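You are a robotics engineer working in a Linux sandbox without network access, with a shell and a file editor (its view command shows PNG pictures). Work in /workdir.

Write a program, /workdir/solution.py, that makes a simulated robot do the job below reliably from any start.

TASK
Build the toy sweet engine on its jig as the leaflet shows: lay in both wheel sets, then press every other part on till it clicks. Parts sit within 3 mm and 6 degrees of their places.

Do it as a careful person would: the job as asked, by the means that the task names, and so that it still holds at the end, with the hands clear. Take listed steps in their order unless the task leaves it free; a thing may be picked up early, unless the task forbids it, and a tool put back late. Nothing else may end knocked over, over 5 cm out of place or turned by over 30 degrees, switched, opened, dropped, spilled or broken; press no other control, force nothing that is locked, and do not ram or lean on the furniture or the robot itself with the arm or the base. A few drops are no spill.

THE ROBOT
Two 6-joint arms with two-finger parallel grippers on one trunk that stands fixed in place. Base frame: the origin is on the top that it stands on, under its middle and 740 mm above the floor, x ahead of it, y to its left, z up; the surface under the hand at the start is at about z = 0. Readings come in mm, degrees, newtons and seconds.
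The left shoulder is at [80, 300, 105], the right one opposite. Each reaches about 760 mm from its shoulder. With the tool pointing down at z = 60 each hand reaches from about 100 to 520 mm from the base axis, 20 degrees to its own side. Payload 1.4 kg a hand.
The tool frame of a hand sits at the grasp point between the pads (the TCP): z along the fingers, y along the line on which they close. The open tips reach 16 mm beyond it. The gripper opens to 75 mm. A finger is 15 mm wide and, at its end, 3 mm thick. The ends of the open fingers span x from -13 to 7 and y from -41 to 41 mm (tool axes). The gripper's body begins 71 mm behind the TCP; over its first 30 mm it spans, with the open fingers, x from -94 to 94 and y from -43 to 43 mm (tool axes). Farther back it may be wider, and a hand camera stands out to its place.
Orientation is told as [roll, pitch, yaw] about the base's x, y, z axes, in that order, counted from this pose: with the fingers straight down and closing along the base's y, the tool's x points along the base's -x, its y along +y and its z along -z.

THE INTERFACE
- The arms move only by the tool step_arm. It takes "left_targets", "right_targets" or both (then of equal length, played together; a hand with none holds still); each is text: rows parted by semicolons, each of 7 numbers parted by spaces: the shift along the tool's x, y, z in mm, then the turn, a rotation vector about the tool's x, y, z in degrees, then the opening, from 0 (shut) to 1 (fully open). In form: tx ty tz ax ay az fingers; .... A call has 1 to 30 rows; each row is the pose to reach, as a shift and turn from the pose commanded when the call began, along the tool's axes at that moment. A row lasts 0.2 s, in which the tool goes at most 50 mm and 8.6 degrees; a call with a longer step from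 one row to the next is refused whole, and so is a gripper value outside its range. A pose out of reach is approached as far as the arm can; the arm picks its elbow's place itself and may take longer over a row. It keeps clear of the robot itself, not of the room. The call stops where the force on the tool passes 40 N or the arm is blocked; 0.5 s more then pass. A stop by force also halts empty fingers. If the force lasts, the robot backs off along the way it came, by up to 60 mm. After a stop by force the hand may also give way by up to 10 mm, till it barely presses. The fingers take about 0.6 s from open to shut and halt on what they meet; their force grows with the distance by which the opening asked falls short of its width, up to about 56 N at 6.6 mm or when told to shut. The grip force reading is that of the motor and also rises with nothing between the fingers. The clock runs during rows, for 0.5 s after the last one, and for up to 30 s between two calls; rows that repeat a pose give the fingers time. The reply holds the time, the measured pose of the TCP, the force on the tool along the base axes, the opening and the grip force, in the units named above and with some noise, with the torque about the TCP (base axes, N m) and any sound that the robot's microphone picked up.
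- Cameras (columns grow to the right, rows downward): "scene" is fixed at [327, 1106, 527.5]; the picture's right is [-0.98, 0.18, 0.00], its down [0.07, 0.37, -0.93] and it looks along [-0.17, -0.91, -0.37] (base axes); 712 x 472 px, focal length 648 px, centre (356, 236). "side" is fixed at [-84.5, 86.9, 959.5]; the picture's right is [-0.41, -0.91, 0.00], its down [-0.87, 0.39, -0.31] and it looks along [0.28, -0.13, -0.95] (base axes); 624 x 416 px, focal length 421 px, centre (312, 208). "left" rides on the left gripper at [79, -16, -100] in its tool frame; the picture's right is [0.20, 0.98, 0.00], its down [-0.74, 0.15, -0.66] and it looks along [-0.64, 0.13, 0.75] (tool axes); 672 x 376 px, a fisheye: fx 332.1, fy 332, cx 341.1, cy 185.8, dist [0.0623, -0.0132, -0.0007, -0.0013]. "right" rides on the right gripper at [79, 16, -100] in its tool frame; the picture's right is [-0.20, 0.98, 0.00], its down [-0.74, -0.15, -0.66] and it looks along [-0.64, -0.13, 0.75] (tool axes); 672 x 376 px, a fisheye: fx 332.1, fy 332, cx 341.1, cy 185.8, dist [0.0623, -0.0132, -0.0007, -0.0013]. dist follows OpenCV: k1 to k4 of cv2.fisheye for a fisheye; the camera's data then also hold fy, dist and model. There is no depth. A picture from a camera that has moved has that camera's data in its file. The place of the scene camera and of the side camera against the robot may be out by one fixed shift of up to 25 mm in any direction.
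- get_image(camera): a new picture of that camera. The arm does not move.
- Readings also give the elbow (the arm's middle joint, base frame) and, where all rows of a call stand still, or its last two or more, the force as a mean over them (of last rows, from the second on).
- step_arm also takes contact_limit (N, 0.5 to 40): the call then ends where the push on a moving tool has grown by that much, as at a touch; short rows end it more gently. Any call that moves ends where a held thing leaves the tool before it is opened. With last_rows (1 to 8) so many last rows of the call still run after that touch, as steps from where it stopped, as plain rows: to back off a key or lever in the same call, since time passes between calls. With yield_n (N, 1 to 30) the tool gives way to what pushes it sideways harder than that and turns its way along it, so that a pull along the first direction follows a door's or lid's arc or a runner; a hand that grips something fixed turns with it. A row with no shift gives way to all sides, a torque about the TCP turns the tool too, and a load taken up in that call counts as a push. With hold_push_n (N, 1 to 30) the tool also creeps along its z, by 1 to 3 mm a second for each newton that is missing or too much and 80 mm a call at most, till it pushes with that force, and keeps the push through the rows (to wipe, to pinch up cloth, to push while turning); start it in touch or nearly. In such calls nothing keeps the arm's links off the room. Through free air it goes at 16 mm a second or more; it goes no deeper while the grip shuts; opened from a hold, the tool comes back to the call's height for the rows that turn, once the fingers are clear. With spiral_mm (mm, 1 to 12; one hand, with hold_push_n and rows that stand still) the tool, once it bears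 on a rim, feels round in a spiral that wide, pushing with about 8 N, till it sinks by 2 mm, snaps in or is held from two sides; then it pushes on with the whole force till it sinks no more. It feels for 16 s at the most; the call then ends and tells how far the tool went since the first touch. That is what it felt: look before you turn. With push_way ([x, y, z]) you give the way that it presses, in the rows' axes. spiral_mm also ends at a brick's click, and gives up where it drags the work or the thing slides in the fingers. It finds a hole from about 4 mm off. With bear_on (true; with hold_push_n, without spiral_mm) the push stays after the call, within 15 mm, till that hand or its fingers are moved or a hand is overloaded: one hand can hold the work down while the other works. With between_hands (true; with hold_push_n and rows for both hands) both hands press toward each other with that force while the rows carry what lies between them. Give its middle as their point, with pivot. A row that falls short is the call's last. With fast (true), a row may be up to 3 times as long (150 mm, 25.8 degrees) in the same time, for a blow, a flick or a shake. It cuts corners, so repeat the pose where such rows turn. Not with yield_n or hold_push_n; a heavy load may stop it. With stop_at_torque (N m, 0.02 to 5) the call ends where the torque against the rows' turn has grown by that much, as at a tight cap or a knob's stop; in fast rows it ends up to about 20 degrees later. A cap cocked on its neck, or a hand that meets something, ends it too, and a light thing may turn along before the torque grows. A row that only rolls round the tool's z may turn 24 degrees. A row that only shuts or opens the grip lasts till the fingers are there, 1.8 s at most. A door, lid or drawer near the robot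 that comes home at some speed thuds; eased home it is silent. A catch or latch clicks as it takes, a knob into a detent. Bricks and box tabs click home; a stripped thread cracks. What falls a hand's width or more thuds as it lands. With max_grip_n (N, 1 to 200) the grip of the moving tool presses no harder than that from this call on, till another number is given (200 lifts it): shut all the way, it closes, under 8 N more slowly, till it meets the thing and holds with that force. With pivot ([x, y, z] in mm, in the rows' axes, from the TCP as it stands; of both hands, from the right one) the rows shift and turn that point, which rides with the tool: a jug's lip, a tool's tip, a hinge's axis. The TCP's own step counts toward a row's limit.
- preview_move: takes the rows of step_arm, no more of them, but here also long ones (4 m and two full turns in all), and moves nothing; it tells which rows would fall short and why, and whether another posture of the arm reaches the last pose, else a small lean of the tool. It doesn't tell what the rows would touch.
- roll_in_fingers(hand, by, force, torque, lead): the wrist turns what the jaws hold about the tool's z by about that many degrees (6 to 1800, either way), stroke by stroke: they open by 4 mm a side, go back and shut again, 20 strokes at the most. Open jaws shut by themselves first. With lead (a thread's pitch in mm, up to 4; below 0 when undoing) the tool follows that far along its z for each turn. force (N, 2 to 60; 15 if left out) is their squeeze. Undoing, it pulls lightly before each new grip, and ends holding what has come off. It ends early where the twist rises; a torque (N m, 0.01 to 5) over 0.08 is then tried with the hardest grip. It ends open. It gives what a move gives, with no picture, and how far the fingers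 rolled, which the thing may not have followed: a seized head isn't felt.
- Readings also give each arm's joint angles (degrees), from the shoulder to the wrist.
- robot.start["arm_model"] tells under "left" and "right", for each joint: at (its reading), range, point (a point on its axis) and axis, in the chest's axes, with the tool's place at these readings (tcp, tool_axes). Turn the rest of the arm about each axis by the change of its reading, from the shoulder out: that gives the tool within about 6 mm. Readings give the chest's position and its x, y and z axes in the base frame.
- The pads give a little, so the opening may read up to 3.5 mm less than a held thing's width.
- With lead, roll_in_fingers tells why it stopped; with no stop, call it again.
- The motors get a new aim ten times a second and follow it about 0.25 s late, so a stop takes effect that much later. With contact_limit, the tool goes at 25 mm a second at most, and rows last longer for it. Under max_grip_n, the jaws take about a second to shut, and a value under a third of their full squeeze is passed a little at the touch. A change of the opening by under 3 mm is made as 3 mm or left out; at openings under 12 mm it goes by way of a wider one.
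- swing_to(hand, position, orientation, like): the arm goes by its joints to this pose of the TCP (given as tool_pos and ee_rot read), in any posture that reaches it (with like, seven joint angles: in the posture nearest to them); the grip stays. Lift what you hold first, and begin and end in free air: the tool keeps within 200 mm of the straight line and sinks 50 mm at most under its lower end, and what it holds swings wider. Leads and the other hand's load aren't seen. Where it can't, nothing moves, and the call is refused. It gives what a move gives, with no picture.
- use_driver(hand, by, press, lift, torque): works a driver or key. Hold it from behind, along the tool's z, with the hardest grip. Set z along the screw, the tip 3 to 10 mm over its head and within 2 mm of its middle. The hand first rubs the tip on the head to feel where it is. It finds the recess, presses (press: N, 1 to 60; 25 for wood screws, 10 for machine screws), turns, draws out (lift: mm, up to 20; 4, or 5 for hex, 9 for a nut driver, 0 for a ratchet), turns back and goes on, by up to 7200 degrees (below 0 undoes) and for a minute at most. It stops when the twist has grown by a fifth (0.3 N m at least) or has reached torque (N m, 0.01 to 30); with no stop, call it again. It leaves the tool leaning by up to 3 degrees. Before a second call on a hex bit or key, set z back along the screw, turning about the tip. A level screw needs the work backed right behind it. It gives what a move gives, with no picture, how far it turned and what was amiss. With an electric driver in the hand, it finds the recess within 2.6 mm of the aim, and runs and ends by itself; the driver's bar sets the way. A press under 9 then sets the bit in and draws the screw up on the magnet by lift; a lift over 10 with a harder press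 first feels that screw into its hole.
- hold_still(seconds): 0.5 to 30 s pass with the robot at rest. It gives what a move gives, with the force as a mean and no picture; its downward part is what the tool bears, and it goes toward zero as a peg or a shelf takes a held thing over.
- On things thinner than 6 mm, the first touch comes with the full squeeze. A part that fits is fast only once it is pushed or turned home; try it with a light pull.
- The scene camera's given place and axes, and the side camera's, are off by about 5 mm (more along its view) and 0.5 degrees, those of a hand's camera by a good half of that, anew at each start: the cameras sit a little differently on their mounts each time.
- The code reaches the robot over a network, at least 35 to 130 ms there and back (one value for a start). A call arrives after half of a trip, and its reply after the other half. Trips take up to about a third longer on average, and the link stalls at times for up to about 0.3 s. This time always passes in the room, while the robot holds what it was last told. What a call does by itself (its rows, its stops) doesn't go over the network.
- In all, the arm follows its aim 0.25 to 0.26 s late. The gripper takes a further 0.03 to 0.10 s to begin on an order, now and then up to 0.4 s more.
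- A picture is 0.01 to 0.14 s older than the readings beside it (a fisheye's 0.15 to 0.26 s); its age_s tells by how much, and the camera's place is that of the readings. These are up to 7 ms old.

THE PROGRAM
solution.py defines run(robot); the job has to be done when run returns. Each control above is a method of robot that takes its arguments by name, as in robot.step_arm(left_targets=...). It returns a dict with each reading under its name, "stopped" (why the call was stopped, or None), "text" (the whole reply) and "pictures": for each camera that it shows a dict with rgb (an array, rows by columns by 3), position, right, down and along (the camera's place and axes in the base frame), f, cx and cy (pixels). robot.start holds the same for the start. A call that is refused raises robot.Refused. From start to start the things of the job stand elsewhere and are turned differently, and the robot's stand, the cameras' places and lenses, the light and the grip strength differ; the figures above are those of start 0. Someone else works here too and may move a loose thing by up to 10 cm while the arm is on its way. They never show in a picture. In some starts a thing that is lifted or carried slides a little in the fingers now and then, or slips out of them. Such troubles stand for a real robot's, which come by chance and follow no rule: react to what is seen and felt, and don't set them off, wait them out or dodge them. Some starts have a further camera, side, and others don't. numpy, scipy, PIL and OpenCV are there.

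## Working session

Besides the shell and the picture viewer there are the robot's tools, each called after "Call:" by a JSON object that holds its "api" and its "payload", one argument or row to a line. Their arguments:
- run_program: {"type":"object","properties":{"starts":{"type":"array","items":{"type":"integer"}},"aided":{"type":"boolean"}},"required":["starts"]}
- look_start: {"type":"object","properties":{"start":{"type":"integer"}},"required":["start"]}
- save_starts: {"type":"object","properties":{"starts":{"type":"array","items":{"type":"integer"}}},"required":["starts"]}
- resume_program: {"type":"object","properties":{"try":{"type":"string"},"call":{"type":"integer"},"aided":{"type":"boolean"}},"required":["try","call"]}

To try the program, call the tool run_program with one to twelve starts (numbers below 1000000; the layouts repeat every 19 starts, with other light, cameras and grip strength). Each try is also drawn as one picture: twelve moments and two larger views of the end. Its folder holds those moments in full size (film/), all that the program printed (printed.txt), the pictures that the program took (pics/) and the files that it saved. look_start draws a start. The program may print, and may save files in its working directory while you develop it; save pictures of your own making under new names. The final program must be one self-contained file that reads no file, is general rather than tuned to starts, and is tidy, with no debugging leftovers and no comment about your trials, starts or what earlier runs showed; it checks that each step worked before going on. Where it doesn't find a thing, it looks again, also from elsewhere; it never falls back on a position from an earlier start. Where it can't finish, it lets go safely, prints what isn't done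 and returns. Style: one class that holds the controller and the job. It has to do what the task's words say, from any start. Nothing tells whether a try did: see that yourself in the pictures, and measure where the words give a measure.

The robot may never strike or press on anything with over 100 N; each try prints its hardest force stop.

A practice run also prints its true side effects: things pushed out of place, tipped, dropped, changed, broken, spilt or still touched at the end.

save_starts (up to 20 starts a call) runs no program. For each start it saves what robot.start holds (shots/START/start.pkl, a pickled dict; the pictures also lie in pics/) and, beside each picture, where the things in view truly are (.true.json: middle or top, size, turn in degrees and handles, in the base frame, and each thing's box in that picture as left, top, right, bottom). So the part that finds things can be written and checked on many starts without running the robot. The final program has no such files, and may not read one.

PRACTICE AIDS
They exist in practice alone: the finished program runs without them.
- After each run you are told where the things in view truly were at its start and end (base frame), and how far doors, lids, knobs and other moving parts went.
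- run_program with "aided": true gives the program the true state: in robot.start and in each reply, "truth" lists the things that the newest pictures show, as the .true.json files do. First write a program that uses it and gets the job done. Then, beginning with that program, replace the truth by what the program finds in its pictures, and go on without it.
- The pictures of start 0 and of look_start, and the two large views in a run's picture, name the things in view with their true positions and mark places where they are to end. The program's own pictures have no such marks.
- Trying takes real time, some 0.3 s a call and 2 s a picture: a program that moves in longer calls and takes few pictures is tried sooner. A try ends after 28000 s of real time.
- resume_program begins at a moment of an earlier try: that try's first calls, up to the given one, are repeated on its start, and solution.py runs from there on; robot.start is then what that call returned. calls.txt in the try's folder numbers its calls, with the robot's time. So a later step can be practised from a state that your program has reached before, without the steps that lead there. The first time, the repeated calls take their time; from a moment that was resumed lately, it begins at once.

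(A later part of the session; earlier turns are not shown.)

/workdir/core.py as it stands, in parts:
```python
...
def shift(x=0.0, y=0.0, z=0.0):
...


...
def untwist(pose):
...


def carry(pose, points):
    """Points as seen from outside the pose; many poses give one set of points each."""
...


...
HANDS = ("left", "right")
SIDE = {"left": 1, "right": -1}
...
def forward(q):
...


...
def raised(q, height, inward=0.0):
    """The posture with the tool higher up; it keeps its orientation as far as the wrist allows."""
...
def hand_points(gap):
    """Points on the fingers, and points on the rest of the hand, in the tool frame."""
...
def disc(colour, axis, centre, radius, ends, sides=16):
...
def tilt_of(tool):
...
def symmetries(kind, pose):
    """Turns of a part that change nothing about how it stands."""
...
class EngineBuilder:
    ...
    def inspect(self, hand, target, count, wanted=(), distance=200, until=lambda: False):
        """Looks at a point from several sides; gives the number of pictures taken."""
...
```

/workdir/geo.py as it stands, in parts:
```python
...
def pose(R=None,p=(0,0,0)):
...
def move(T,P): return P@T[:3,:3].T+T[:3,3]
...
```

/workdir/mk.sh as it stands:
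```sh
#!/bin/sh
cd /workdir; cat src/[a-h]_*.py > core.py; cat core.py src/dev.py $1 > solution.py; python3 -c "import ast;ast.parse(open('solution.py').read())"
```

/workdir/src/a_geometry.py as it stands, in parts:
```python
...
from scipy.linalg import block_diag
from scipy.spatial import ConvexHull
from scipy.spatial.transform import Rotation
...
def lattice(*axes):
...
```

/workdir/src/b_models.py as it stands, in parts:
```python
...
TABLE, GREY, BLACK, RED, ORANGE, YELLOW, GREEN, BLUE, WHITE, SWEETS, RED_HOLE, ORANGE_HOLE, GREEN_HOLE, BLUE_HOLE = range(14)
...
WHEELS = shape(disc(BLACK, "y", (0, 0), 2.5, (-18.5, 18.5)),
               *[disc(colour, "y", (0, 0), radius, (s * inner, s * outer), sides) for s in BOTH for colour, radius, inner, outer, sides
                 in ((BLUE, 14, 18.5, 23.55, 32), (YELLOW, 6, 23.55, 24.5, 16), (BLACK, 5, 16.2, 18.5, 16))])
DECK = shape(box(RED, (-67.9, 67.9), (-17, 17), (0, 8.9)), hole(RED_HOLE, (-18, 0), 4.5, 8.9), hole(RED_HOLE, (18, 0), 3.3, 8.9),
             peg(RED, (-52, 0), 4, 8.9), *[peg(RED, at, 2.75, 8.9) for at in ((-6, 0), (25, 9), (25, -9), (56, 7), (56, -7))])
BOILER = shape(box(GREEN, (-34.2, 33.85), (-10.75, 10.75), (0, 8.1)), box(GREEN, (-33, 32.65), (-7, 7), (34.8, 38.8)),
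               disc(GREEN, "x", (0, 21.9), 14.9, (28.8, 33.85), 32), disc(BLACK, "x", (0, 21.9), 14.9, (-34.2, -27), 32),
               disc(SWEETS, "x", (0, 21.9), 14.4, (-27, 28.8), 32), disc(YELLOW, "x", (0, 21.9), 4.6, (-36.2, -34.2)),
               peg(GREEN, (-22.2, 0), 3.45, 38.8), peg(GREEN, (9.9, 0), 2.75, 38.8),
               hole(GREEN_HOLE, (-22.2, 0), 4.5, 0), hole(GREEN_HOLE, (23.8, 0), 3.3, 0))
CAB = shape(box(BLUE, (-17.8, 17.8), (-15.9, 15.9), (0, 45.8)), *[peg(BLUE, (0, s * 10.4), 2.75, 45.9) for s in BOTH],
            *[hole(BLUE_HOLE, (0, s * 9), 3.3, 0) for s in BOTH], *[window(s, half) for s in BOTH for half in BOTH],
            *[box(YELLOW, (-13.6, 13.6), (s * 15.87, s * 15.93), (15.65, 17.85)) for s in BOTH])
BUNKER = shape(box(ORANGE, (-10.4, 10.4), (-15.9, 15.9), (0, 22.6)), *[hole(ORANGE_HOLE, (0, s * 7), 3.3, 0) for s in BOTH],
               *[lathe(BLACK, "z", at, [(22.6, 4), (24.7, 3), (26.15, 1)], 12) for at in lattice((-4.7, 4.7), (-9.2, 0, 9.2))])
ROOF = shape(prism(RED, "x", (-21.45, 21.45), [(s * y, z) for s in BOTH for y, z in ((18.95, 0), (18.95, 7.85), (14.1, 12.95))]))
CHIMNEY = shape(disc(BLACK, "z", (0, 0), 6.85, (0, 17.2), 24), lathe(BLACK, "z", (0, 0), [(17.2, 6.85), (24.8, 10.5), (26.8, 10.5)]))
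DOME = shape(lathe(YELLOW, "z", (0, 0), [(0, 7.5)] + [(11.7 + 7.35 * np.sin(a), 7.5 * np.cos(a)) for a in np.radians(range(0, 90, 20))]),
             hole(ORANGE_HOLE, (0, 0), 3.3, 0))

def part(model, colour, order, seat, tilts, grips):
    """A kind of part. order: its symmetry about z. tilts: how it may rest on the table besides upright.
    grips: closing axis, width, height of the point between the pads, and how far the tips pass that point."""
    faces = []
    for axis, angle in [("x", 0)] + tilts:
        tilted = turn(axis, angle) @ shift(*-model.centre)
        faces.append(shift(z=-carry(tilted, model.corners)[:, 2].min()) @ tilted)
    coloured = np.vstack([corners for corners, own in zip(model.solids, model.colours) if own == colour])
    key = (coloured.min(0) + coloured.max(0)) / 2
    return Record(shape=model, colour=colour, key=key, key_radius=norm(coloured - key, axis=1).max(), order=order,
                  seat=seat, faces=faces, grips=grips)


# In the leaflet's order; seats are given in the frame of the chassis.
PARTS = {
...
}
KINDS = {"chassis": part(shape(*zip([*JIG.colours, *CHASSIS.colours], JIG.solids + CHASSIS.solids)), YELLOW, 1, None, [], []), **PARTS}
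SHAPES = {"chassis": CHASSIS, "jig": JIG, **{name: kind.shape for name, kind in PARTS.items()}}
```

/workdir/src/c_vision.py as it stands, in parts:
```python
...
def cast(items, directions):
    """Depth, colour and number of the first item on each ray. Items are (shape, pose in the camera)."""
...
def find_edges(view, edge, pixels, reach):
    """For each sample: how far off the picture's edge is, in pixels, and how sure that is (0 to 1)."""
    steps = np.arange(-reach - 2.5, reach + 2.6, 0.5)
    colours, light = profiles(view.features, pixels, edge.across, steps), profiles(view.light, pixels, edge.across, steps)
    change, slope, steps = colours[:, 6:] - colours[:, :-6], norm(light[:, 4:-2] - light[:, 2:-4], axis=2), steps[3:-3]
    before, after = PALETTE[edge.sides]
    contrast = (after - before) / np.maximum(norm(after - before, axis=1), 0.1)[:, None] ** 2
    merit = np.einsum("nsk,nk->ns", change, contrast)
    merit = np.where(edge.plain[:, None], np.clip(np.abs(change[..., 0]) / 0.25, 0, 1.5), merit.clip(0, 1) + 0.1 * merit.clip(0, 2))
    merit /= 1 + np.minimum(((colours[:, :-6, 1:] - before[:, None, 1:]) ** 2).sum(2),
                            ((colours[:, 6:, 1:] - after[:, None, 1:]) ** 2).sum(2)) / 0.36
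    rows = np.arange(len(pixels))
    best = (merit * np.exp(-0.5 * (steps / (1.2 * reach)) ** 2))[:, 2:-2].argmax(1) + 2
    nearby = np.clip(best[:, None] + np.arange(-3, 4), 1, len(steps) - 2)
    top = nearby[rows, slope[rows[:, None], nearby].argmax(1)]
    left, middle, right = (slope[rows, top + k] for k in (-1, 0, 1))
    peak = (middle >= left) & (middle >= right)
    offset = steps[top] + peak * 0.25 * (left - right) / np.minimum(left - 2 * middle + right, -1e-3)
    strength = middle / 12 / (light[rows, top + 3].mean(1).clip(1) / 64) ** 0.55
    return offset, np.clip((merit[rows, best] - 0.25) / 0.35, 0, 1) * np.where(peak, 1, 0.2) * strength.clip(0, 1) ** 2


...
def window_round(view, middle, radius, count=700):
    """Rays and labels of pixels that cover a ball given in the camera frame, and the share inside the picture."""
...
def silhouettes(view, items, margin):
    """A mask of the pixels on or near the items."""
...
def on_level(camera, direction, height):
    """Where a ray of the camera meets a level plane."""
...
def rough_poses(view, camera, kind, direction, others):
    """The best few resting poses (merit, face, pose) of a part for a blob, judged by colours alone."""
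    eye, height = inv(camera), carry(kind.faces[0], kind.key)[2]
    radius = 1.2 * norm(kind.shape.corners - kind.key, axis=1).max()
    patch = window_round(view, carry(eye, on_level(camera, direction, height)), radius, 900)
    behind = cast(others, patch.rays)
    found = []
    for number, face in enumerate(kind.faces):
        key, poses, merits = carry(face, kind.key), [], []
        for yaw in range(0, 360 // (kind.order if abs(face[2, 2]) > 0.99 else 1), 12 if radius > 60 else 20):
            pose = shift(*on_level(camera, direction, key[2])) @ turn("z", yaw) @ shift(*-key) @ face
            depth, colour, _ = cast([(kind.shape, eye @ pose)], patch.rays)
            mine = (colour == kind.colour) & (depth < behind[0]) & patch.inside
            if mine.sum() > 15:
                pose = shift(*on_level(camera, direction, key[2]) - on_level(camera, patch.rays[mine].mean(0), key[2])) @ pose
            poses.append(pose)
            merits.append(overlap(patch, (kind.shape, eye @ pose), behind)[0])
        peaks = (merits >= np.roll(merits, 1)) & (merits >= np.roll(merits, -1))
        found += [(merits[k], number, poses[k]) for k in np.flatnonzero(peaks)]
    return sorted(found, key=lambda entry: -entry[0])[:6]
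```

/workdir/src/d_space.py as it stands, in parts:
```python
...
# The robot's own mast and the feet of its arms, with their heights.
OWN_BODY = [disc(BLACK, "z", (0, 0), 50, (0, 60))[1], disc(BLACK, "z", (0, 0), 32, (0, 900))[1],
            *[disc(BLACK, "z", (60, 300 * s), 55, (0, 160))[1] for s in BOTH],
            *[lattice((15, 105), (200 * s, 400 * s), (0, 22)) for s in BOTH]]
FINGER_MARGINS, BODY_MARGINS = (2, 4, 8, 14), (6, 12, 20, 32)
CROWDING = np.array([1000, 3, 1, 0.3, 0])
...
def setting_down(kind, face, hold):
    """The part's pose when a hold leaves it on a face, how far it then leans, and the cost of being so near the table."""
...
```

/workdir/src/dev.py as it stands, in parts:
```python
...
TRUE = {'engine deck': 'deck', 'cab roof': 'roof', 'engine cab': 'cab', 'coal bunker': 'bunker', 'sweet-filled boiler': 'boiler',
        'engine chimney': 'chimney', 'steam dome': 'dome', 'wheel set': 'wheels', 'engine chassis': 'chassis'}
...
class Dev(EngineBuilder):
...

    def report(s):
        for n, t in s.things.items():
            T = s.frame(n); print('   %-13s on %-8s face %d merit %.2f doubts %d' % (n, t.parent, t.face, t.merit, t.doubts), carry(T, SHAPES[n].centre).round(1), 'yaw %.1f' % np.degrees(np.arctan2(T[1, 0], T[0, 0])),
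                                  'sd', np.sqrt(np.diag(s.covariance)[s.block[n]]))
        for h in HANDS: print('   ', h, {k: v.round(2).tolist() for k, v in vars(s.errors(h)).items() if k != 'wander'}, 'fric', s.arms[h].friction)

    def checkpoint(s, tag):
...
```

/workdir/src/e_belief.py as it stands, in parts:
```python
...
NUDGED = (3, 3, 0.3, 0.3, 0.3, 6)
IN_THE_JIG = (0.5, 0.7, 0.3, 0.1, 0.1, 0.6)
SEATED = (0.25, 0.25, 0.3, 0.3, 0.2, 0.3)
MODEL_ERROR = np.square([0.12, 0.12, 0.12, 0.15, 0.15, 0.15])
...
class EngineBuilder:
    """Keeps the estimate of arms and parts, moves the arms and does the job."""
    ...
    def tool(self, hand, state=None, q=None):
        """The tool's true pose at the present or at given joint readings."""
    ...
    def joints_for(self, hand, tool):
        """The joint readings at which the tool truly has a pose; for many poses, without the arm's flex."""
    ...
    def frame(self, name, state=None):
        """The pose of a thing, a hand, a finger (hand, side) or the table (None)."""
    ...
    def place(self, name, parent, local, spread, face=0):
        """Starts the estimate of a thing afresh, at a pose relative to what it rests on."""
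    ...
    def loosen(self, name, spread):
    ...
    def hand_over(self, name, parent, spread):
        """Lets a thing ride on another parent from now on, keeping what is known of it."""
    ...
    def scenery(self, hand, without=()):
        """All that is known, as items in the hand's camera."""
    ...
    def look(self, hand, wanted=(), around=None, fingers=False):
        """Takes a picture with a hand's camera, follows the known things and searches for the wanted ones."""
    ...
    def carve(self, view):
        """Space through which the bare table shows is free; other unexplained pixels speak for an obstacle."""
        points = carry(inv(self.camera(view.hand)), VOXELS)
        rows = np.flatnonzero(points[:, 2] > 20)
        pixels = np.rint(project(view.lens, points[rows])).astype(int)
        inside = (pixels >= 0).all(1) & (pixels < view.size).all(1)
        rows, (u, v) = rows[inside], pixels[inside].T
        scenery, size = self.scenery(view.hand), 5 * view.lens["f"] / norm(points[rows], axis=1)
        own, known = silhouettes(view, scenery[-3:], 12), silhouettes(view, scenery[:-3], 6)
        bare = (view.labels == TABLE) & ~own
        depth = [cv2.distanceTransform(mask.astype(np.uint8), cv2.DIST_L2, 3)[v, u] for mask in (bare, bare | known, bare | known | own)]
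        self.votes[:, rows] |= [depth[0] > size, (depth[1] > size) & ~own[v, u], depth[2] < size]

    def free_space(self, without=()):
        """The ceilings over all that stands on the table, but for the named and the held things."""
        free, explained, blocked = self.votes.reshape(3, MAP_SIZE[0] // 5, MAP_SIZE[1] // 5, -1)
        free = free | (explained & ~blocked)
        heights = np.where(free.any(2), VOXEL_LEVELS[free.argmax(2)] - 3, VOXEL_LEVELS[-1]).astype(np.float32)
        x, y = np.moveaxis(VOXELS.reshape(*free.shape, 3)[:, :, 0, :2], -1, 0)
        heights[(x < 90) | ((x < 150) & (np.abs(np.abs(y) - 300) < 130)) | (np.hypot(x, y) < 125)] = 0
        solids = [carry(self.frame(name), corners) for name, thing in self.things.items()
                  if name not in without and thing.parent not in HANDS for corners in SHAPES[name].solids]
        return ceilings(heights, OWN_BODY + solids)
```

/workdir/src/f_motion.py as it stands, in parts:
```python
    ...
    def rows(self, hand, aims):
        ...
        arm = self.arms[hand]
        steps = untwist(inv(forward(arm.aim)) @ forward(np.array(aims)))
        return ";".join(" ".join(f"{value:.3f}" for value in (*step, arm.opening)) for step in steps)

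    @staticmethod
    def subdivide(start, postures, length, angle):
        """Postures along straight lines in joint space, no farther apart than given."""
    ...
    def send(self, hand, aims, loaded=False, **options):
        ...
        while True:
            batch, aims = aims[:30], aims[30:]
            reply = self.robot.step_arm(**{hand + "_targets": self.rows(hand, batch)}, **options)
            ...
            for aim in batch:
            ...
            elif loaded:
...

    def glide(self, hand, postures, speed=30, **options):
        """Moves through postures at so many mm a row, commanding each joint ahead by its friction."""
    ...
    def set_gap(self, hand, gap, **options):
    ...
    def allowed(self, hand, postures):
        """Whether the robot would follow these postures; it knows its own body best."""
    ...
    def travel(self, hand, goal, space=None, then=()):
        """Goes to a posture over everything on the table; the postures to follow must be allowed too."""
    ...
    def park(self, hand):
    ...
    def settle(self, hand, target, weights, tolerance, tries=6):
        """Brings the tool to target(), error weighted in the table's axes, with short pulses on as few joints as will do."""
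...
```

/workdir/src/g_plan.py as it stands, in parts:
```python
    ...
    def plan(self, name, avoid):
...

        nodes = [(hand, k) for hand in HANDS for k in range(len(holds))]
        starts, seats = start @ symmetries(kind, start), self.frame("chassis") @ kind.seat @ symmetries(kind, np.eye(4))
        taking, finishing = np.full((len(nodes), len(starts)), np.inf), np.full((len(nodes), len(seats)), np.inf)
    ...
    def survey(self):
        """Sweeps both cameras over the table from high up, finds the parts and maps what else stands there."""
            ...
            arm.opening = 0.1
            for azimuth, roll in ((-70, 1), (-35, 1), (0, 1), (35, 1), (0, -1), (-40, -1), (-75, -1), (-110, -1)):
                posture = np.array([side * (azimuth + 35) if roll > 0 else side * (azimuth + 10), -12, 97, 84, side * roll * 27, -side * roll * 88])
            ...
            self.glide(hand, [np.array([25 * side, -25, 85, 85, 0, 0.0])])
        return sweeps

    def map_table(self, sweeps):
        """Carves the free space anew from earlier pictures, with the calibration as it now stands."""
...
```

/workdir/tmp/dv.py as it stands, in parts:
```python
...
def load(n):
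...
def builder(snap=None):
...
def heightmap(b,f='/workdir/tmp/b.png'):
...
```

```bash
cd /workdir && cat > tmp/ed.py <<'E'
def sub(p,*pairs):
    p='/workdir/src/'+p; s=open(p).read()
    for a,b in zip(pairs[::2],pairs[1::2]):
        assert s.count(a)==1,(s.count(a),a)
        s=s.replace(a,b)
    open(p,'w').write(s)
def cut(p,start,end,new):
    p='/workdir/src/'+p; s=open(p).read(); assert s.count(start)==1,(s.count(start),start)
    i=s.index(start); j=s.index(end,i+len(start)) if end else len(s)
    open(p,'w').write(s[:i]+new+s[j:])
E
cat > tmp/p.py <<'E'
from ed import *
sub('c_vision.py','np.clip((merit[rows, best] - 0.25) / 0.35, 0, 1)','np.clip((merit[rows, best] - 0.15) / 0.22, 0, 1)',
'''    patch = window_round(view, carry(eye, on_level(camera, direction, height)), radius, 900)
    behind = cast(others, patch.rays)
    found = []
''','''    middle = carry(eye, on_level(camera, direction, height))
    patch = window_round(view, middle, radius + 12, 400)
    ring, expected = patch.inside & (norm(np.cross(patch.rays, middle), axis=1) > radius), cast(others, patch.rays)[1]
    if (ring & (expected == TABLE) & (patch.labels != TABLE)).sum() > 0.6 * ring.sum():
        return []
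    patch = window_round(view, middle, radius, 900)
    behind, found = cast(others, patch.rays), []
''','''    """The best few resting poses (merit, face, pose) of a part for a blob, judged by colours alone."""''',
'''    """The best few resting poses (merit, face, pose) of a part for a blob, judged by colours alone.
    A blob with no table round it, such as a drawing on the leaflet, has none."""''')
cut('b_models.py','# In the leaflet','KINDS =','''# In the leaflet's order; each seat is a pose in the frame of what the part goes on.
PARTS = {
    "front wheels": part(WHEELS, BLUE, 2, "chassis", shift(-40, 0, 21.5), [], [("y", 49, 0, 6)]),
    "rear wheels": part(WHEELS, BLUE, 2, "chassis", shift(40, 0, 21.5), [], [("y", 49, 0, 6)]),
    "deck": part(DECK, RED, 1, "chassis", shift(0, 0, 28), [], [("y", 34, 4.5, 2.5)]),
    "boiler": part(BOILER, GREEN, 1, "deck", shift(-29.8, 0, 9), [("x", a) for a in (80, -80, 101, -101)],
                   [("y", 29, 22, 7), ("x", 70, 22, 8)]),
    "cab": part(CAB, BLUE, 2, "deck", shift(25, 0, 9), [("x", 90), ("y", 90)], [("y", 32, 35, 8), ("x", 36, 23, 8)]),
    "bunker": part(BUNKER, ORANGE, 2, "deck", shift(56, 0, 9), [("y", 90), ("x", 90), ("x", 180)],
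                   [("y", 32, 13, 4.5), ("x", 21, 12, 5)]),
    "roof": part(ROOF, RED, 2, "cab", shift(0, 0, 46), [("y", 90), ("x", 180)], [("y", 38, 4.5, 2.5), ("x", 43, 5, 3)]),
    "chimney": part(CHIMNEY, BLACK, 24, "boiler", shift(-22.2, 0, 39), [("x", 81.6), ("x", 180)], [("x", 21, 25, 4.5)]),
    "dome": part(DOME, YELLOW, 24, "boiler", shift(9.9, 0, 39), [("x", 90)], [("x", 15, 7, 3)]),
}
''')
sub('b_models.py','def part(model, colour, order, seat, tilts, grips):','def part(model, colour, order, base, seat, tilts, grips):','seat=seat, faces','base=base, seat=seat, faces','YELLOW, 1, None, [], [])','YELLOW, 1, None, None, [], [])')
sub('f_motion.py','''        steps = untwist(inv(forward(arm.aim)) @ forward(np.array(aims)))
''','''        steps = untwist(inv(forward(arm.aim)) @ forward(np.array(aims)))
        for before, step in zip(steps[:, 3:], steps[1:, 3:]):
            if norm(step - before) > 180:
                step *= 1 - 360 / norm(step)
''','aims[:30], aims[30:]','aims[:25], aims[25:]')
sub('g_plan.py','self.frame("chassis") @ kind.seat @','self.frame(kind.base) @ kind.seat @')
cut('g_plan.py','            for azimuth, roll in','        return sweeps','''            for azimuth in (-60, -35, -10, 15, 45, 75, 105):
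                posture = np.array([side * azimuth, -12, 97, 84, side * 27, -side * 88])
                if self.allowed(hand, [posture]) and not self.glide(hand, [posture])["cut"]:
                    wanted = [name for name in KINDS if name not in self.things or self.things[name].parent is None]
                    sweeps.append((self.look(hand, sorted(wanted, key=lambda name: name in self.things)), copy.copy(arm)))
            self.glide(hand, [np.array([25 * side, -25, 85, 85, 0, 0.0])])
''')
E
python3 tmp/p.py
cat > src/h_job.py <<'E'
    # ------------------------------------------------------------ the job

    def begin(self):
        """Calibrates the cameras against the fingers, surveys the table and calibrates the arms at the jig."""
        for hand in HANDS:
            self.look(hand, fingers=True)
            self.glide(hand, [raised(self.arms[hand].q, np.array(50.0), 90), np.array([25 * SIDE[hand], -25, 85, 85, 0, 0.0])])
        sweeps = self.survey()
        self.map_table(sweeps)
        return sweeps

    def in_hand(self, hand, name):
        return inv(self.tool(hand)) @ self.frame(name)

    def above(self, hand, tool, height):
        return raised(self.joints_for(hand, tool), np.array(float(height)))

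    def lower(self, hand, tool, height=0.0, speed=6):
        """Goes straight down to a height over a pose of the tool."""
        start = self.tool(hand)[2, 3] - tool[2, 3]
        return self.glide(hand, [self.above(hand, tool, h) for h in np.linspace(start, height, 4)], speed)

    def lift(self, hand, height, speed=8):
        q = self.arms[hand].q
        return self.glide(hand, [raised(q, np.array(h)) for h in np.linspace(0, height, 4)[1:]], speed)

    def take(self, name, move):
        """Picks a part up from the table as planned; gives what went wrong, if anything."""
        hand, hold, arm, model = move.hand, move.hold, self.arms[move.hand], SHAPES[name]
        self.park(HANDS[1 - HANDS.index(hand)])
        planned = self.frame(name) @ hold.pose
        depth = carry(self.frame(name), model.corners)[:, 2].max() - carry(planned, hand_points(hold.gap)[0])[:, 2].min()
        arm.opening = hold.gap / 75
        if not self.travel(hand, self.above(hand, planned, depth + 20), then=[self.joints_for(hand, planned)]):
            return "out of reach"
        self.look(hand, [name], planned[:3, 3])
        apart = untwist(inv(planned) @ self.frame(name) @ hold.pose)
        if self.things[name].doubts or norm(apart[:3]) > 10 or norm(apart[3:]) > 10:
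            return "not as expected"
        self.lower(hand, self.frame(name) @ hold.pose, 1)
        self.settle(hand, lambda: self.frame(name) @ hold.pose, (1, 1, 1, 0.3, 0.3, 0.3), 1.0)
        self.set_gap(hand, 0, max_grip_n=GRIP)
        self.loosen(name, NUDGED)
        self.look(hand, fingers=True)
        self.hand_over(name, hand, IN_THE_FINGERS)
        self.lift(hand, 30)
        self.look(hand)
        return None


def run(robot):
    EngineBuilder(robot).begin()
E
sed -i 's/^SEATED = /IN_THE_FINGERS = (0.3, 0.1, 0.3, 0.5, 1, 0.5)\nGRIP = 30\nSEATED = /' src/e_belief.py
python3 - <<'E'
import pickle
G=pickle.load(open('/workdir/runs/008_start9/log.pkl','rb'))
for t in G['looks'][12]['truth']: print(t)
E
```

```text
{'name': 'wheel set', 'centre': [221.0, 199.0, 14.0], 'size': [28.0, 49.0, 28.0], 'yaw': -82.0, 'tilt': 11, 'foot_top_z': [-3.0, 30.0]}
{'name': 'wheel set', 'centre': [311.0, 214.0, 14.0], 'size': [28.0, 49.0, 28.0], 'yaw': -108.0, 'tilt': 11, 'foot_top_z': [-3.0, 30.0]}
{'name': 'engine deck', 'centre': [408.0, 28.0, 8.0], 'size': [136.0, 34.0, 15.0], 'yaw': 93.0, 'tilt': 0, 'foot_top_z': [0.0, 15.0]}
{'name': 'sweet-filled boiler', 'centre': [249.0, -213.0, 15.0], 'size': [70.0, 30.0, 45.0], 'yaw': -133.0, 'tilt': 80, 'foot_top_z': [-4.0, 34.0]}
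{'name': 'engine cab', 'centre': [164.0, -47.0, 16.0], 'size': [36.0, 32.0, 52.0], 'yaw': 123.0, 'tilt': 90, 'foot_top_z': [0.0, 32.0]}
{'name': 'cab roof', 'centre': [377.0, -91.0, 7.0], 'size': [43.0, 38.0, 13.0], 'yaw': 81.0, 'tilt': 0, 'foot_top_z': [0.0, 13.0]}
{'name': 'coal bunker', 'centre': [325.0, 89.0, 11.0], 'size': [21.0, 32.0, 26.0], 'yaw': 67.0, 'tilt': 90, 'foot_top_z': [0.0, 21.0]}
{'name': 'engine chimney', 'centre': [118.0, -147.0, 9.0], 'size': [21.0, 21.0, 27.0], 'yaw': -2.0, 'tilt': 81, 'foot_top_z': [-3.0, 21.0]}
{'name': 'steam dome', 'centre': [164.0, 123.0, 8.0], 'size': [15.0, 15.0, 19.0], 'yaw': -172.0, 'tilt': 90, 'foot_top_z': [0.0, 15.0]}
{'name': 'engine chassis', 'centre': [255.0, 27.0, 24.0], 'size': [146.0, 30.0, 20.0], 'yaw': -86.0, 'tilt': 0, 'foot_top_z': [14.0, 34.0]}
{'name': 'straw magazine', 'centre': [279.0, 293.0, 32.0], 'size': [112.0, 24.0, 64.0], 'yaw': 4.0, 'tilt': 0, 'foot_top_z': [0.0, 64.0]}
{'name': 'leaflet', 'centre': [571.0, -48.0, 133.0], 'size': [420.0, 193.0, 265.0], 'yaw': -81.0, 'tilt': 0, 'foot_top_z': [0.0, 265.0]}
{'name': 'spill pan', 'centre': [283.0, 369.0, 9.0], 'size': [140.0, 56.0, 18.0], 'yaw': 4.0, 'tilt': 0, 'foot_top_z': [0.0, 18.0]}
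{'name': 'hopper lid', 'centre': [421.0, 344.0, 15.0], 'size': [105.0, 59.0, 30.0], 'yaw': -86.0, 'tilt': 0, 'foot_top_z': [0.0, 30.0]}
{'name': 'filling nozzle', 'centre': [261.0, 447.0, 20.0], 'size': [16.0, 16.0, 32.0], 'yaw': -86.0, 'tilt': 0, 'foot_top_z': [4.0, 36.0]}
{'name': 'filling nozzle', 'centre': [307.0, 451.0, 20.0], 'size': [16.0, 16.0, 32.0], 'yaw': -86.0, 'tilt': 0, 'foot_top_z': [4.0, 36.0]}
```

```bash
cd /workdir && cat > tmp/p.py <<'E'
from ed import *
sub('dev.py','    def report(s):','''    def off(s, name, tag=''):
        k = PARTS[name]; seat = s.frame(k.base) @ k.seat; T = s.frame(name)
        e = min((untwist(inv(seat @ y) @ T) for y in symmetries(k, np.eye(4))), key=lambda e: norm(e[3:])); h = s.things[name].parent
        print('   #%d %s %s off' % (s.robot.n, name, tag), e, *(('F', s.robot.last[h + '_force'], 'gap', s.arms[h].gap, 'aim-q', s.arms[h].aim - s.arms[h].q) if h in HANDS and s.robot.last else ()))
        return e

    def true(s, name):
        for t in s.robot.truth:
            if t['name'] in TRUE and TRUE[t['name']] in (name.split()[-1], 'chassis'): print('      TRUE', t['name'], t['centre'], t['yaw'], t['tilt'])

    def settle(s, hand, target, weights, tolerance, tries=6):
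        n = s.robot.n; e0 = untwist(inv(shift(*target()[:3, 3])) @ target() @ inv(s.tool(hand)) @ shift(*target()[:3, 3]))
        r = super().settle(hand, target, weights, tolerance, tries); print('   settle', e0, '-> %.2f in %d' % (r, s.robot.n - n)); return r

    def plan(s, name, *a):
        t = time.process_time(); m = super().plan(name, *a)
        print('  PLAN', name, 'face', s.things[name].face, '%.1fs' % (time.process_time() - t), m and (m.hand, 'w', m.hold.width, 'tilt %.0f' % tilt_of(m.hold.pose), 'pick tilt %.0f' % tilt_of(s.frame(name) @ m.hold.pose), 'to face', m.face, m.pose[:3, 3].round(), 'cost %.1f' % m.cost))
        return m

    def report(s):''')
E
python3 tmp/p.py
cat > tmp/e2.py <<'E'


def experiment(b):
    sweeps = b.begin()
    for h in HANDS:
        print('inspect', h, b.inspect(h, b.frame('chassis')[:3, 3] + [0, 0, 20], 3))
    b.park('right'); b.map_table(sweeps); b.report(); b.checkpoint('surveyed')
    for name in ('front wheels', 'rear wheels', 'deck'):
        kind = PARTS[name]
        for _ in range(3):
            move = b.plan(name, []); r = b.take(name, move); print('take', r)
            if r is None: break
        h = move.hand; arm = b.arms[h]; b.true(name)
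        print('in hand', untwist(move.hold.pose @ b.in_hand(h, name)), arm.gap, b.robot.last[h + '_gripper_force'])
        seat = inv(b.frame(kind.base)) @ move.pose
        seat = min(kind.seat @ symmetries(kind, np.eye(4)), key=lambda p: norm(p[:3, :3] - seat[:3, :3]))
        target = lambda z=0: shift(z=z) @ b.frame(kind.base) @ seat @ inv(b.in_hand(h, name))
        top = 9 if name == 'deck' else 14
        print('travel', b.travel(h, b.above(h, target(), top + 14), then=[b.joints_for(h, target())])); b.off(name, 'hover')
        b.look(h); b.off(name, 'seen')
        b.lower(h, target(), top); b.off(name, 'lowered')
        b.settle(h, lambda: target(top), (1, 1, .5, .5, .5, .5), 0.6); b.off(name, 'settled')
        b.look(h); b.off(name, 'seen')
        b.settle(h, lambda: target(top), (1, 1, .3, .4, .4, .4), 0.4); b.off(name, 'settled')
        b.checkpoint(name + ' hover')
        if name == 'deck': break
        b.lower(h, target(), -0.5, 2); b.off(name, 'down')
        b.look(h); b.off(name, 'seen'); b.true(name)
        b.hand_over(name, kind.base, (1, 1, 1, 1, 0.1, 2))
        b.set_gap(h, move.hold.gap); b.lift(h, 45); b.look(h); b.off(name, 'left'); b.true(name)
E
./mk.sh tmp/e2.py
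```

```text
(no output)
```

Call:
{"api": "run_program", "payload": {
  "starts": [9],
  "aided": true
}}

```text
start 9: the program ran to its end; ended at 125 s after 75 calls; force stops 0; side effects: none; picture: runs/009_start9/film.png
truly, at the start (base frame, mm): wheel set middle [221.0, 199.0, 14.0], turned -82.0 degrees; wheel set middle [311.0, 214.0, 14.0], turned -108.0 degrees; engine deck middle [408.0, 28.0, 8.0], turned 93.0 degrees; sweet-filled boiler middle [249.0, -213.0, 15.0], turned -133.0 degrees; engine cab middle [164.0, -47.0, 16.0], turned 123.0 degrees; cab roof middle [377.0, -91.0, 7.0], turned 81.0 degrees; coal bunker middle [325.0, 89.0, 11.0], turned 67.0 degrees; engine chimney middle [118.0, -147.0, 9.0], turned -2.0 degrees; steam dome middle [164.0, 123.0, 8.0], turned -172.0 degrees; hopper lid middle [421.0, 344.0, 15.0], turned -86.0 degrees; straw magazine middle [279.0, 293.0, 32.0], turned 4.0 degrees; spill pan middle [283.0, 369.0, 9.0], turned 4.0 degrees; filling nozzle middle [399.0, 458.0, 20.0], turned -86.0 degrees; filling nozzle middle [353.0, 454.0, 20.0], turned -86.0 degrees; filling nozzle middle [307.0, 451.0, 20.0], turned -86.0 degrees; nozzle drying block middle [307.0, 451.0, 12.0], turned 4.0 degrees
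truly, at the end (base frame, mm): wheel set middle [221.0, 199.0, 14.0], turned -82.0 degrees; wheel set middle [311.0, 214.0, 14.0], turned -108.0 degrees; engine deck middle [408.0, 28.0, 8.0], turned 93.0 degrees; sweet-filled boiler middle [249.0, -213.0, 15.0], turned -133.0 degrees; engine cab middle [164.0, -47.0, 16.0], turned 123.0 degrees; cab roof middle [377.0, -91.0, 7.0], turned 81.0 degrees; coal bunker middle [325.0, 89.0, 11.0], turned 67.0 degrees; engine chimney middle [118.0, -147.0, 9.0], turned -2.0 degrees; steam dome middle [164.0, 123.0, 8.0], turned -172.0 degrees; filling nozzle middle [261.0, 447.0, 20.0], turned -86.0 degrees; filling nozzle middle [307.0, 451.0, 20.0], turned -86.0 degrees; straw magazine middle [279.0, 293.0, 32.0], turned 4.0 degrees; spill pan middle [283.0, 369.0, 9.0], turned 4.0 degrees; nozzle drying block middle [307.0, 451.0, 12.0], turned 4.0 degrees; filling nozzle middle [353.0, 454.0, 20.0], turned -86.0 degrees; filling nozzle middle [399.0, 458.0, 20.0], turned -86.0 degrees
ne     face 1 merit 0.76 doubts 0 [ 249.3 -211.7   14.8] yaw -132.6 sd [3.42 3.27 0.25 0.26 0.26 0.47]
   cab           on None     face 1 merit 0.82 doubts 0 [162.7 -45.7  16. ] yaw 123.5 sd [3.16 3.16 0.21 0.23 0.22 0.45]
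   chimney       on None     face 1 merit 0.80 doubts 0 [ 118.5 -146.9    8.9] yaw -91.2 sd [3.29 3.15 0.25 0.3  0.3  1.16]
   chassis       on None     face 0 merit 0.80 doubts 0 [253.   29.2  24.2] yaw -85.2 sd [3.15 3.27 0.16 0.11 0.16 0.37]
   jig           on chassis  face 0 merit 0.82 doubts 0 [253.4  24.7  10.5] yaw -85.1 sd [0.12 0.09 0.15 0.09 0.09 0.1 ]
   deck          on None     face 0 merit 0.72 doubts 0 [406.5  30.9   7.4] yaw 93.3 sd [3.16 3.65 0.24 0.21 0.24 0.42]
   bunker        on None     face 1 merit 0.84 doubts 0 [323.6  91.3  10.3] yaw -149.2 sd [3.19 3.41 0.22 0.28 0.28 0.59]
   roof          on None     face 0 merit 0.92 doubts 0 [376.9 -89.    6.6] yaw 80.9 sd [3.21 3.56 0.24 0.27 0.27 0.57]
   dome          on None     face 1 merit 0.83 doubts 0 [161.2 124.2   7.5] yaw -81.3 sd [3.24 3.17 0.26 0.3  0.3  2.31]
   front wheels  on None     face 0 merit 0.58 doubts 0 [218.7 200.7  14. ] yaw 98.2 sd [3.37 3.22 0.22 0.3  0.26 0.59]
   rear wheels   on None     face 0 merit 0.60 doubts 0 [308.5 216.7  13.9] yaw 72.1 sd [3.41 3.38 0.24 0.3  0.28 0.68]
    left {'offset': [0.09, 0.31, 0.01, 1.12, -0.66, 1.88], 'flex': [0.0, 0.06, 0.05, 0.39, 1.03, -0.0], 'play': [0.18, 0.13, 0.05, 0.09, 0.14, 0.16], 'stand': [2.41, 0.38, 2.67, 0.28, -0.69, 0.0], 'camera': [-1.09, -3.61, -5.97, -0.15, 0.28, 0.3]} fric [0.46 1.02 1.   0.92 0.83 1.02]
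    right {'offset': [0.13, 0.02, 0.12, -1.04, -0.74, 1.89], 'flex': [0.0, 0.05, 0.05, 0.66, 0.94, 0.0], 'play': [0.14, 0.0, 0.06, 0.08, 0.1, 0.17], 'stand': [-1.59, -1.78, 1.09, 0.16, -0.64, 0.0], 'camera': [-1.3, 3.39, 1.13, -0.05, 0.2, 0.22]} fric [0.43 0.94 0.96 0.88 0.74 1.06]
== checkpoint surveyed call 75 real 90s
  PLAN front wheels face 0 0.4s None
Traceback (most recent call last):
  File "solution.py", line 1320, in run
    experiment(b)
    ~~~~~~~~~~^^^
  File "solution.py", line 1334, in experiment
    move = b.plan(name, []); r = b.take(name, move); print('take', r)
                                 ~~~~~~^^^^^^^^^^^^
  File "solution.py", line 1202, in take
    hand, hold, arm, model = move.hand, move.hold, self.arms[move.hand], SHAPES[name]
                             ^^^^^^^^^
AttributeError: 'NoneType' object has no attribute 'hand'
calls 75 pictures 22 real 91s cpu 21s
```

```bash
cd /workdir && head -30 runs/009_start9/printed.txt | cut -c1-220; cat >> tmp/dv.py <<'E'
def cp(n,call=None):
    f=sorted(glob.glob('/workdir/runs/%03d_*/cp_%s.pkl'%(n,call or '*')),key=lambda f:int(f.split('_')[-1][:-4]))[0]
    d=pickle.load(open(f,'rb')); b=builder(); b.votes=np.unpackbits(d.pop('votes'))[:b.votes.size].reshape(b.votes.shape).astype(bool); d.pop('extra'); vars(b).update(d); return b
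E
cat > tmp/t.py <<'E'
from dv import *
b=cp(9); heightmap(b)
for n in PARTS:
    t=time.time(); m=b.plan(n,[]); print(n,'%.1fs'%(time.time()-t),m and (m.hand,m.hold.width,tilt_of(m.hold.pose),m.face,m.pose[:3,3],m.cost))
E
python3 tmp/t.py
```

```text
  look 0 #1 l 0.1s  | new []
  look 1 #3 r 0.1s  | new []
  look 2 #7 l 0.7s  | new ['boiler', 'cab', 'chimney']
  look 3 #10 l 1.2s cab:0.66 | new ['chassis', 'jig', 'deck', 'bunker', 'roof', 'dome']
  look 4 #13 l 1.9s chass:0.70 jig:0.97(0.5) deck:0.72 bunke:0.65 dome:0.60 | new ['front wheels']
  look 5 #16 l 0.6s chass:0.82(0.2) jig:0.92(0.3) bunke:0.57(0.1) dome:0.69 front:0.59 | new ['rear wheels']
  look 6 #19 l 1.2s chass:0.82 jig:0.73(0.5) dome:0.66 front:0.56 rear :0.65 | new []
  look 7 #22 l 0.7s dome:0.53 front:0.49 rear :0.51 | new ['dome']
  look 8 #25 l 1.1s front:0.59 | new []
  look 9 #30 r 1.2s boile:0.00(0.0) cab:0.63(0.3) chimn:0.93 chass:0.80 jig:0.86(0.4) deck:0.00(0.0) bunke:0.78 roof:0.00(0.0) dome:0.59 front:0.66 rear :0.58 | new ['dome']
  look 10 #33 r 2.2s boile:0.00(0.0) cab:0.57 chimn:0.91 chass:0.80 jig:0.94 deck:0.68 bunke:0.77 roof:0.86 | new ['roof']
  look 11 #36 r 1.9s boile:0.76(0.5) cab:0.75 chimn:0.87 chass:0.67(0.3) jig:0.92(0.4) deck:0.74(0.4) roof:0.83 | new ['roof']
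  look 12 #39 r 0.9s boile:0.78 cab:0.74 chimn:0.84 jig:0.73(0.2) | new []
  look 13 #42 r 0.8s boile:0.62 cab:0.86 chimn:0.71 | new []
  look 14 #45 r 0.7s boile:0.73 chimn:0.66 | new []
  look 15 #48 r 0.4s boile:0.74 | new []
  look 16 #53 l 0.4s boile:0.44(0.3) chass:0.87 jig:0.88 deck:0.95 bunke:0.89(0.3) roof:0.91 dome:0.83 front:0.57 rear :0.56 | new []
  look 17 #57 l 0.4s boile:0.79 cab:0.72(0.2) chimn:0.00(0.0) chass:0.81 jig:0.83 roof:0.90 dome:0.76 front:0.63(0.5) | new []
  look 18 #60 l 0.3s boile:0.00(0.0) cab:0.84 chimn:0.73 chass:0.85 jig:0.90(0.4) deck:0.65 bunke:0.75 roof:0.89(0.4) | new []
inspect left 3
  look 19 #65 r 0.3s chass:0.84 jig:0.89(0.4) deck:0.62 bunke:0.93 roof:0.94 dome:0.88 front:0.59 rear :0.62(0.4) | new []
  look 20 #68 r 0.4s boile:0.65(0.3) cab:0.90 chimn:0.77 chass:0.87 jig:0.93(0.4) deck:0.76 bunke:0.76 roof:0.00(0.0) | new []
  look 21 #72 r 0.4s boile:0.86(0.0) cab:0.77 chimn:0.85 chass:0.75 jig:0.89(0.5) bunke:0.88 dome:0.67(0.4) front:0.56 rear :0.62 | new []
inspect right 3
   boiler        on None     face 1 merit 0.76 doubts 0 [ 249.3 -211.7   14.8] yaw -132.6 sd [3.42 3.27 0.25 0.26 0.26 0.47]
   cab           on None     face 1 merit 0.82 doubts 0 [162.7 -45.7  16. ] yaw 123.5 sd [3.16 3.16 0.21 0.23 0.22 0.45]
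   chimney       on None     face 1 merit 0.80 doubts 0 [ 118.5 -146.9    8.9] yaw -91.2 sd [3.29 3.15 0.25 0.3  0.3  1.16]
   chassis       on None     face 0 merit 0.80 doubts 0 [253.   29.2  24.2] yaw -85.2 sd [3.15 3.27 0.16 0.11 0.16 0.37]
   jig           on chassis  face 0 merit 0.82 doubts 0 [253.4  24.7  10.5] yaw -85.1 sd [0.12 0.09 0.15 0.09 0.09 0.1 ]
   deck          on None     face 0 merit 0.72 doubts 0 [406.5  30.9   7.4] yaw 93.3 sd [3.16 3.65 0.24 0.21 0.24 0.42]
front wheels 0.4s None
rear wheels 0.1s ('left', 49, np.float64(4.999999999999992), None, array([257.  , -17.7 ,  21.77]), np.float64(2.156528410631381))
deck 0.2s None
boiler 0.8s ('right', 70, np.float64(40.000000000000014), None, array([408.14,   1.15,   9.  ]), np.float64(11.671992823418904))
cab 0.7s None
bunker 0.7s ('right', 32, np.float64(105.00000000000001), 1, array([ 263.47, -431.31,   10.4 ]), np.float64(22.974084505461253))
roof 0.4s None
chimney 0.7s ('left', 21, np.float64(39.99999999999999), None, array([ 251.5 , -185.14,   17.68]), np.float64(7.070212022638052))
dome 0.7s None
```

View /workdir/tmp/b.png

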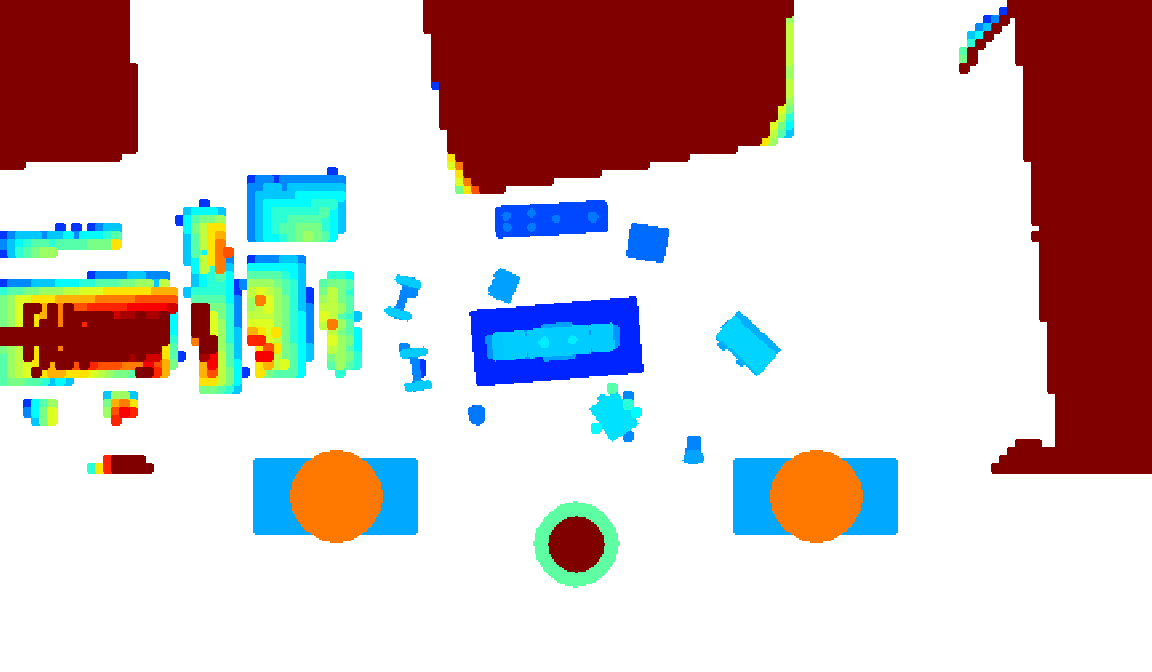

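```bash
cd /workdir && python3 tmp/mont.py tmp/a.png 2 1 shots/9/pics/000_scene.png shots/13/pics/000_scene.png shots/1/pics/000_scene.png shots/4/pics/000_scene.png; python3 - <<'E'
import pickle,numpy as np
L=pickle.load(open('/workdir/tmp/layouts.pkl','rb'))
print(type(L), type(L[0]))
for k in range(19):
    T=L[k] if isinstance(L[k],list) else list(L[k].values())
    lf=[t for t in T if t['name']=='leaflet']
    out=[]
    for l in lf:
        a=np.radians(l['yaw']); n=np.array([-np.sin(a),np.cos(a)]); u=np.array([np.cos(a),np.sin(a)])
        near=[(t['name'].split()[-1],round(float(-(np.array(t['centre'][:2])-l['centre'][:2])@n-l['size'][1]/2)),round(float((np.array(t['centre'][:2])-l['centre'][:2])@u))) for t in T if t['name'].split()[-1] in 'set deck boiler cab roof bunker chimney dome chassis'.split()]
        out.append((l['centre'][:2],l['yaw'],l['size'],[x for x in near if x[1]<90 and abs(x[2])<290]))
    print(k,out)
E
```

```text
<class 'dict'> <class 'list'>
0 []
1 []
2 []
3 []
4 []
5 []
6 []
7 []
8 []
9 []
10 []
11 []
12 []
13 [([524.0, -228.0], -82.0, [420.0, 193.0, 265.0], [('boiler', 52, 168), ('chimney', 33, -31)])]
14 []
15 [([558.0, 53.0], -82.0, [420.0, 193.0, 265.0], [('set', 78, -162)])]
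16 []
17 []
18 []
```

View /workdir/tmp/a.png

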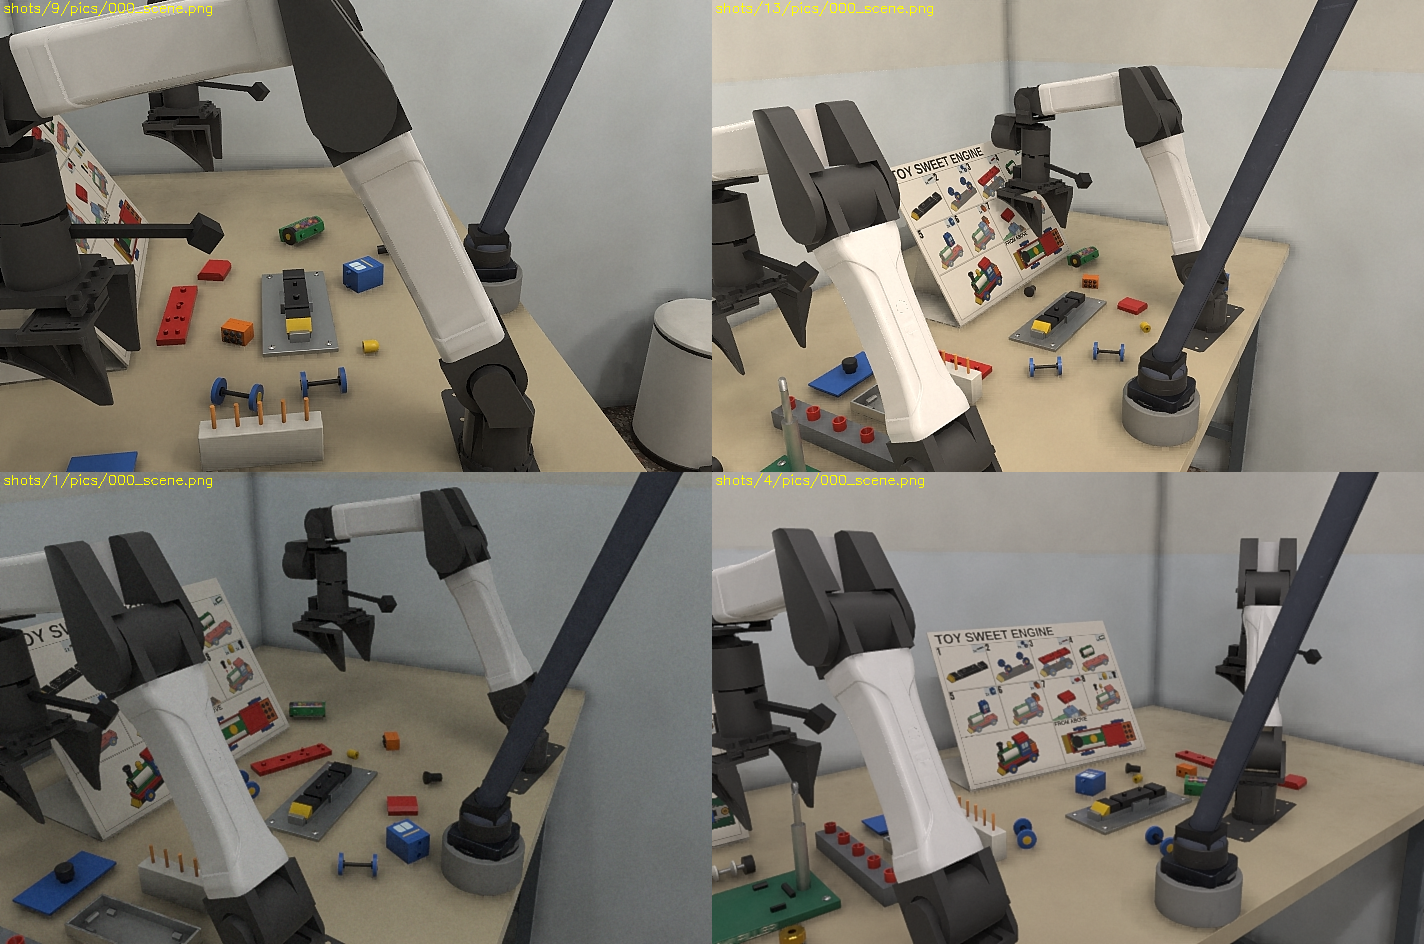

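```bash
cd /workdir && cat > tmp/p.py <<'E'
from ed import *
sub('e_belief.py','silhouettes(view, scenery[:-3], 6)','silhouettes(view, scenery[:-3], 10)',
'''        solids = [carry(self.frame(name), corners) for name, thing in self.things.items()
''','''        heights *= binary_opening(heights > 0, np.ones((2, 2)))
        leaflet = np.cumprod(heights[::-1] > 0, 0)[::-1]
        heights = np.where(leaflet, np.minimum(heights, 10 * LEAFLET_SLOPE * leaflet.cumsum(0)), heights)
        solids = [carry(self.frame(name), corners) for name, thing in self.things.items()
''')
sub('a_geometry.py','from scipy.spatial import','from scipy.ndimage import binary_opening\nfrom scipy.spatial import')
sub('d_space.py','disc(BLACK, "z", (0, 0), 32, (0, 900))[1],','disc(BLACK, "z", (0, 0), 32, (0, 140))[1], lattice((-160, -25), (-20, 20), (0, 900)),','FINGER_MARGINS, BODY_MARGINS =','LEAFLET_SLOPE = 2.3\nFINGER_MARGINS, BODY_MARGINS =')
E
python3 tmp/p.py; ./mk.sh tmp/e2.py
cat >> tmp/dv.py <<'E'
def dry(b,verbose=True):
    tot=[]
    for n,k in PARTS.items():
        if n not in b.things: print('  MISSING',n); b.place(n,k.base,k.seat,SEATED); continue
        s=''
        for hop in range(7):
            t=time.time(); m=b.plan(n,[])
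            if m is None: s+=' NONE'; break
            s+=' | %s w%d pick%.0f c%.1f'%(m.hand[0],m.hold.width,tilt_of(b.frame(n)@m.hold.pose)*np.sign(-(b.frame(n)@m.hold.pose)[2,0]),m.cost)
            T=m.pose@m.hold.pose; s+=' %s%.0f'%('SEAT' if m.face is None else 'f%d(%d,%d)'%(m.face,*m.pose[:2,3]),tilt_of(T)*np.sign(-T[2,0]))
            if m.face is None: break
            P=m.pose; R=P@inv(setting_down(k,k.faces[m.face],m.hold).pose); b.place(n,None,R@k.faces[m.face],NUDGED,m.face)
        tot.append(hop+1); b.place(n,k.base,k.seat,SEATED)
        if verbose or 'NONE' in s or hop>2: print('  %-12s'%n,s)
    return tot
E
cat > tmp/t.py <<'E'
from dv import *
b=cp(9); heightmap(b); dry(b)
E
python3 tmp/t.py
```

```text
  front wheels  | l w49 pick-10 c1.6 SEAT-10
  rear wheels   | l w49 pick-5 c1.9 SEAT-5
  deck          | l w34 pick0 c7.2 f0(360,190)0 | l w34 pick0 c0.6 SEAT-0
  boiler        | r w70 pick-35 c6.4 f0(299,-389)45 | r w29 pick0 c0.5 SEAT0
  cab           | r w36 pick15 c10.9 f1(320,-284)15 | r w36 pick-35 c6.6 f0(132,-52)47 | l w32 pick0 c0.2 SEAT-0
  bunker        | l w32 pick-35 c11.3 f0(369,61)47 | l w32 pick0 c0.8 SEAT-0
  roof          | r w38 pick0 c0.9 SEAT0
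  chimney       | l w21 pick42 c4.1 SEAT-40
  dome          | l w15 pick-35 c10.1 f0(268,-238)43 | r w15 pick5 c1.8 SEAT5
```

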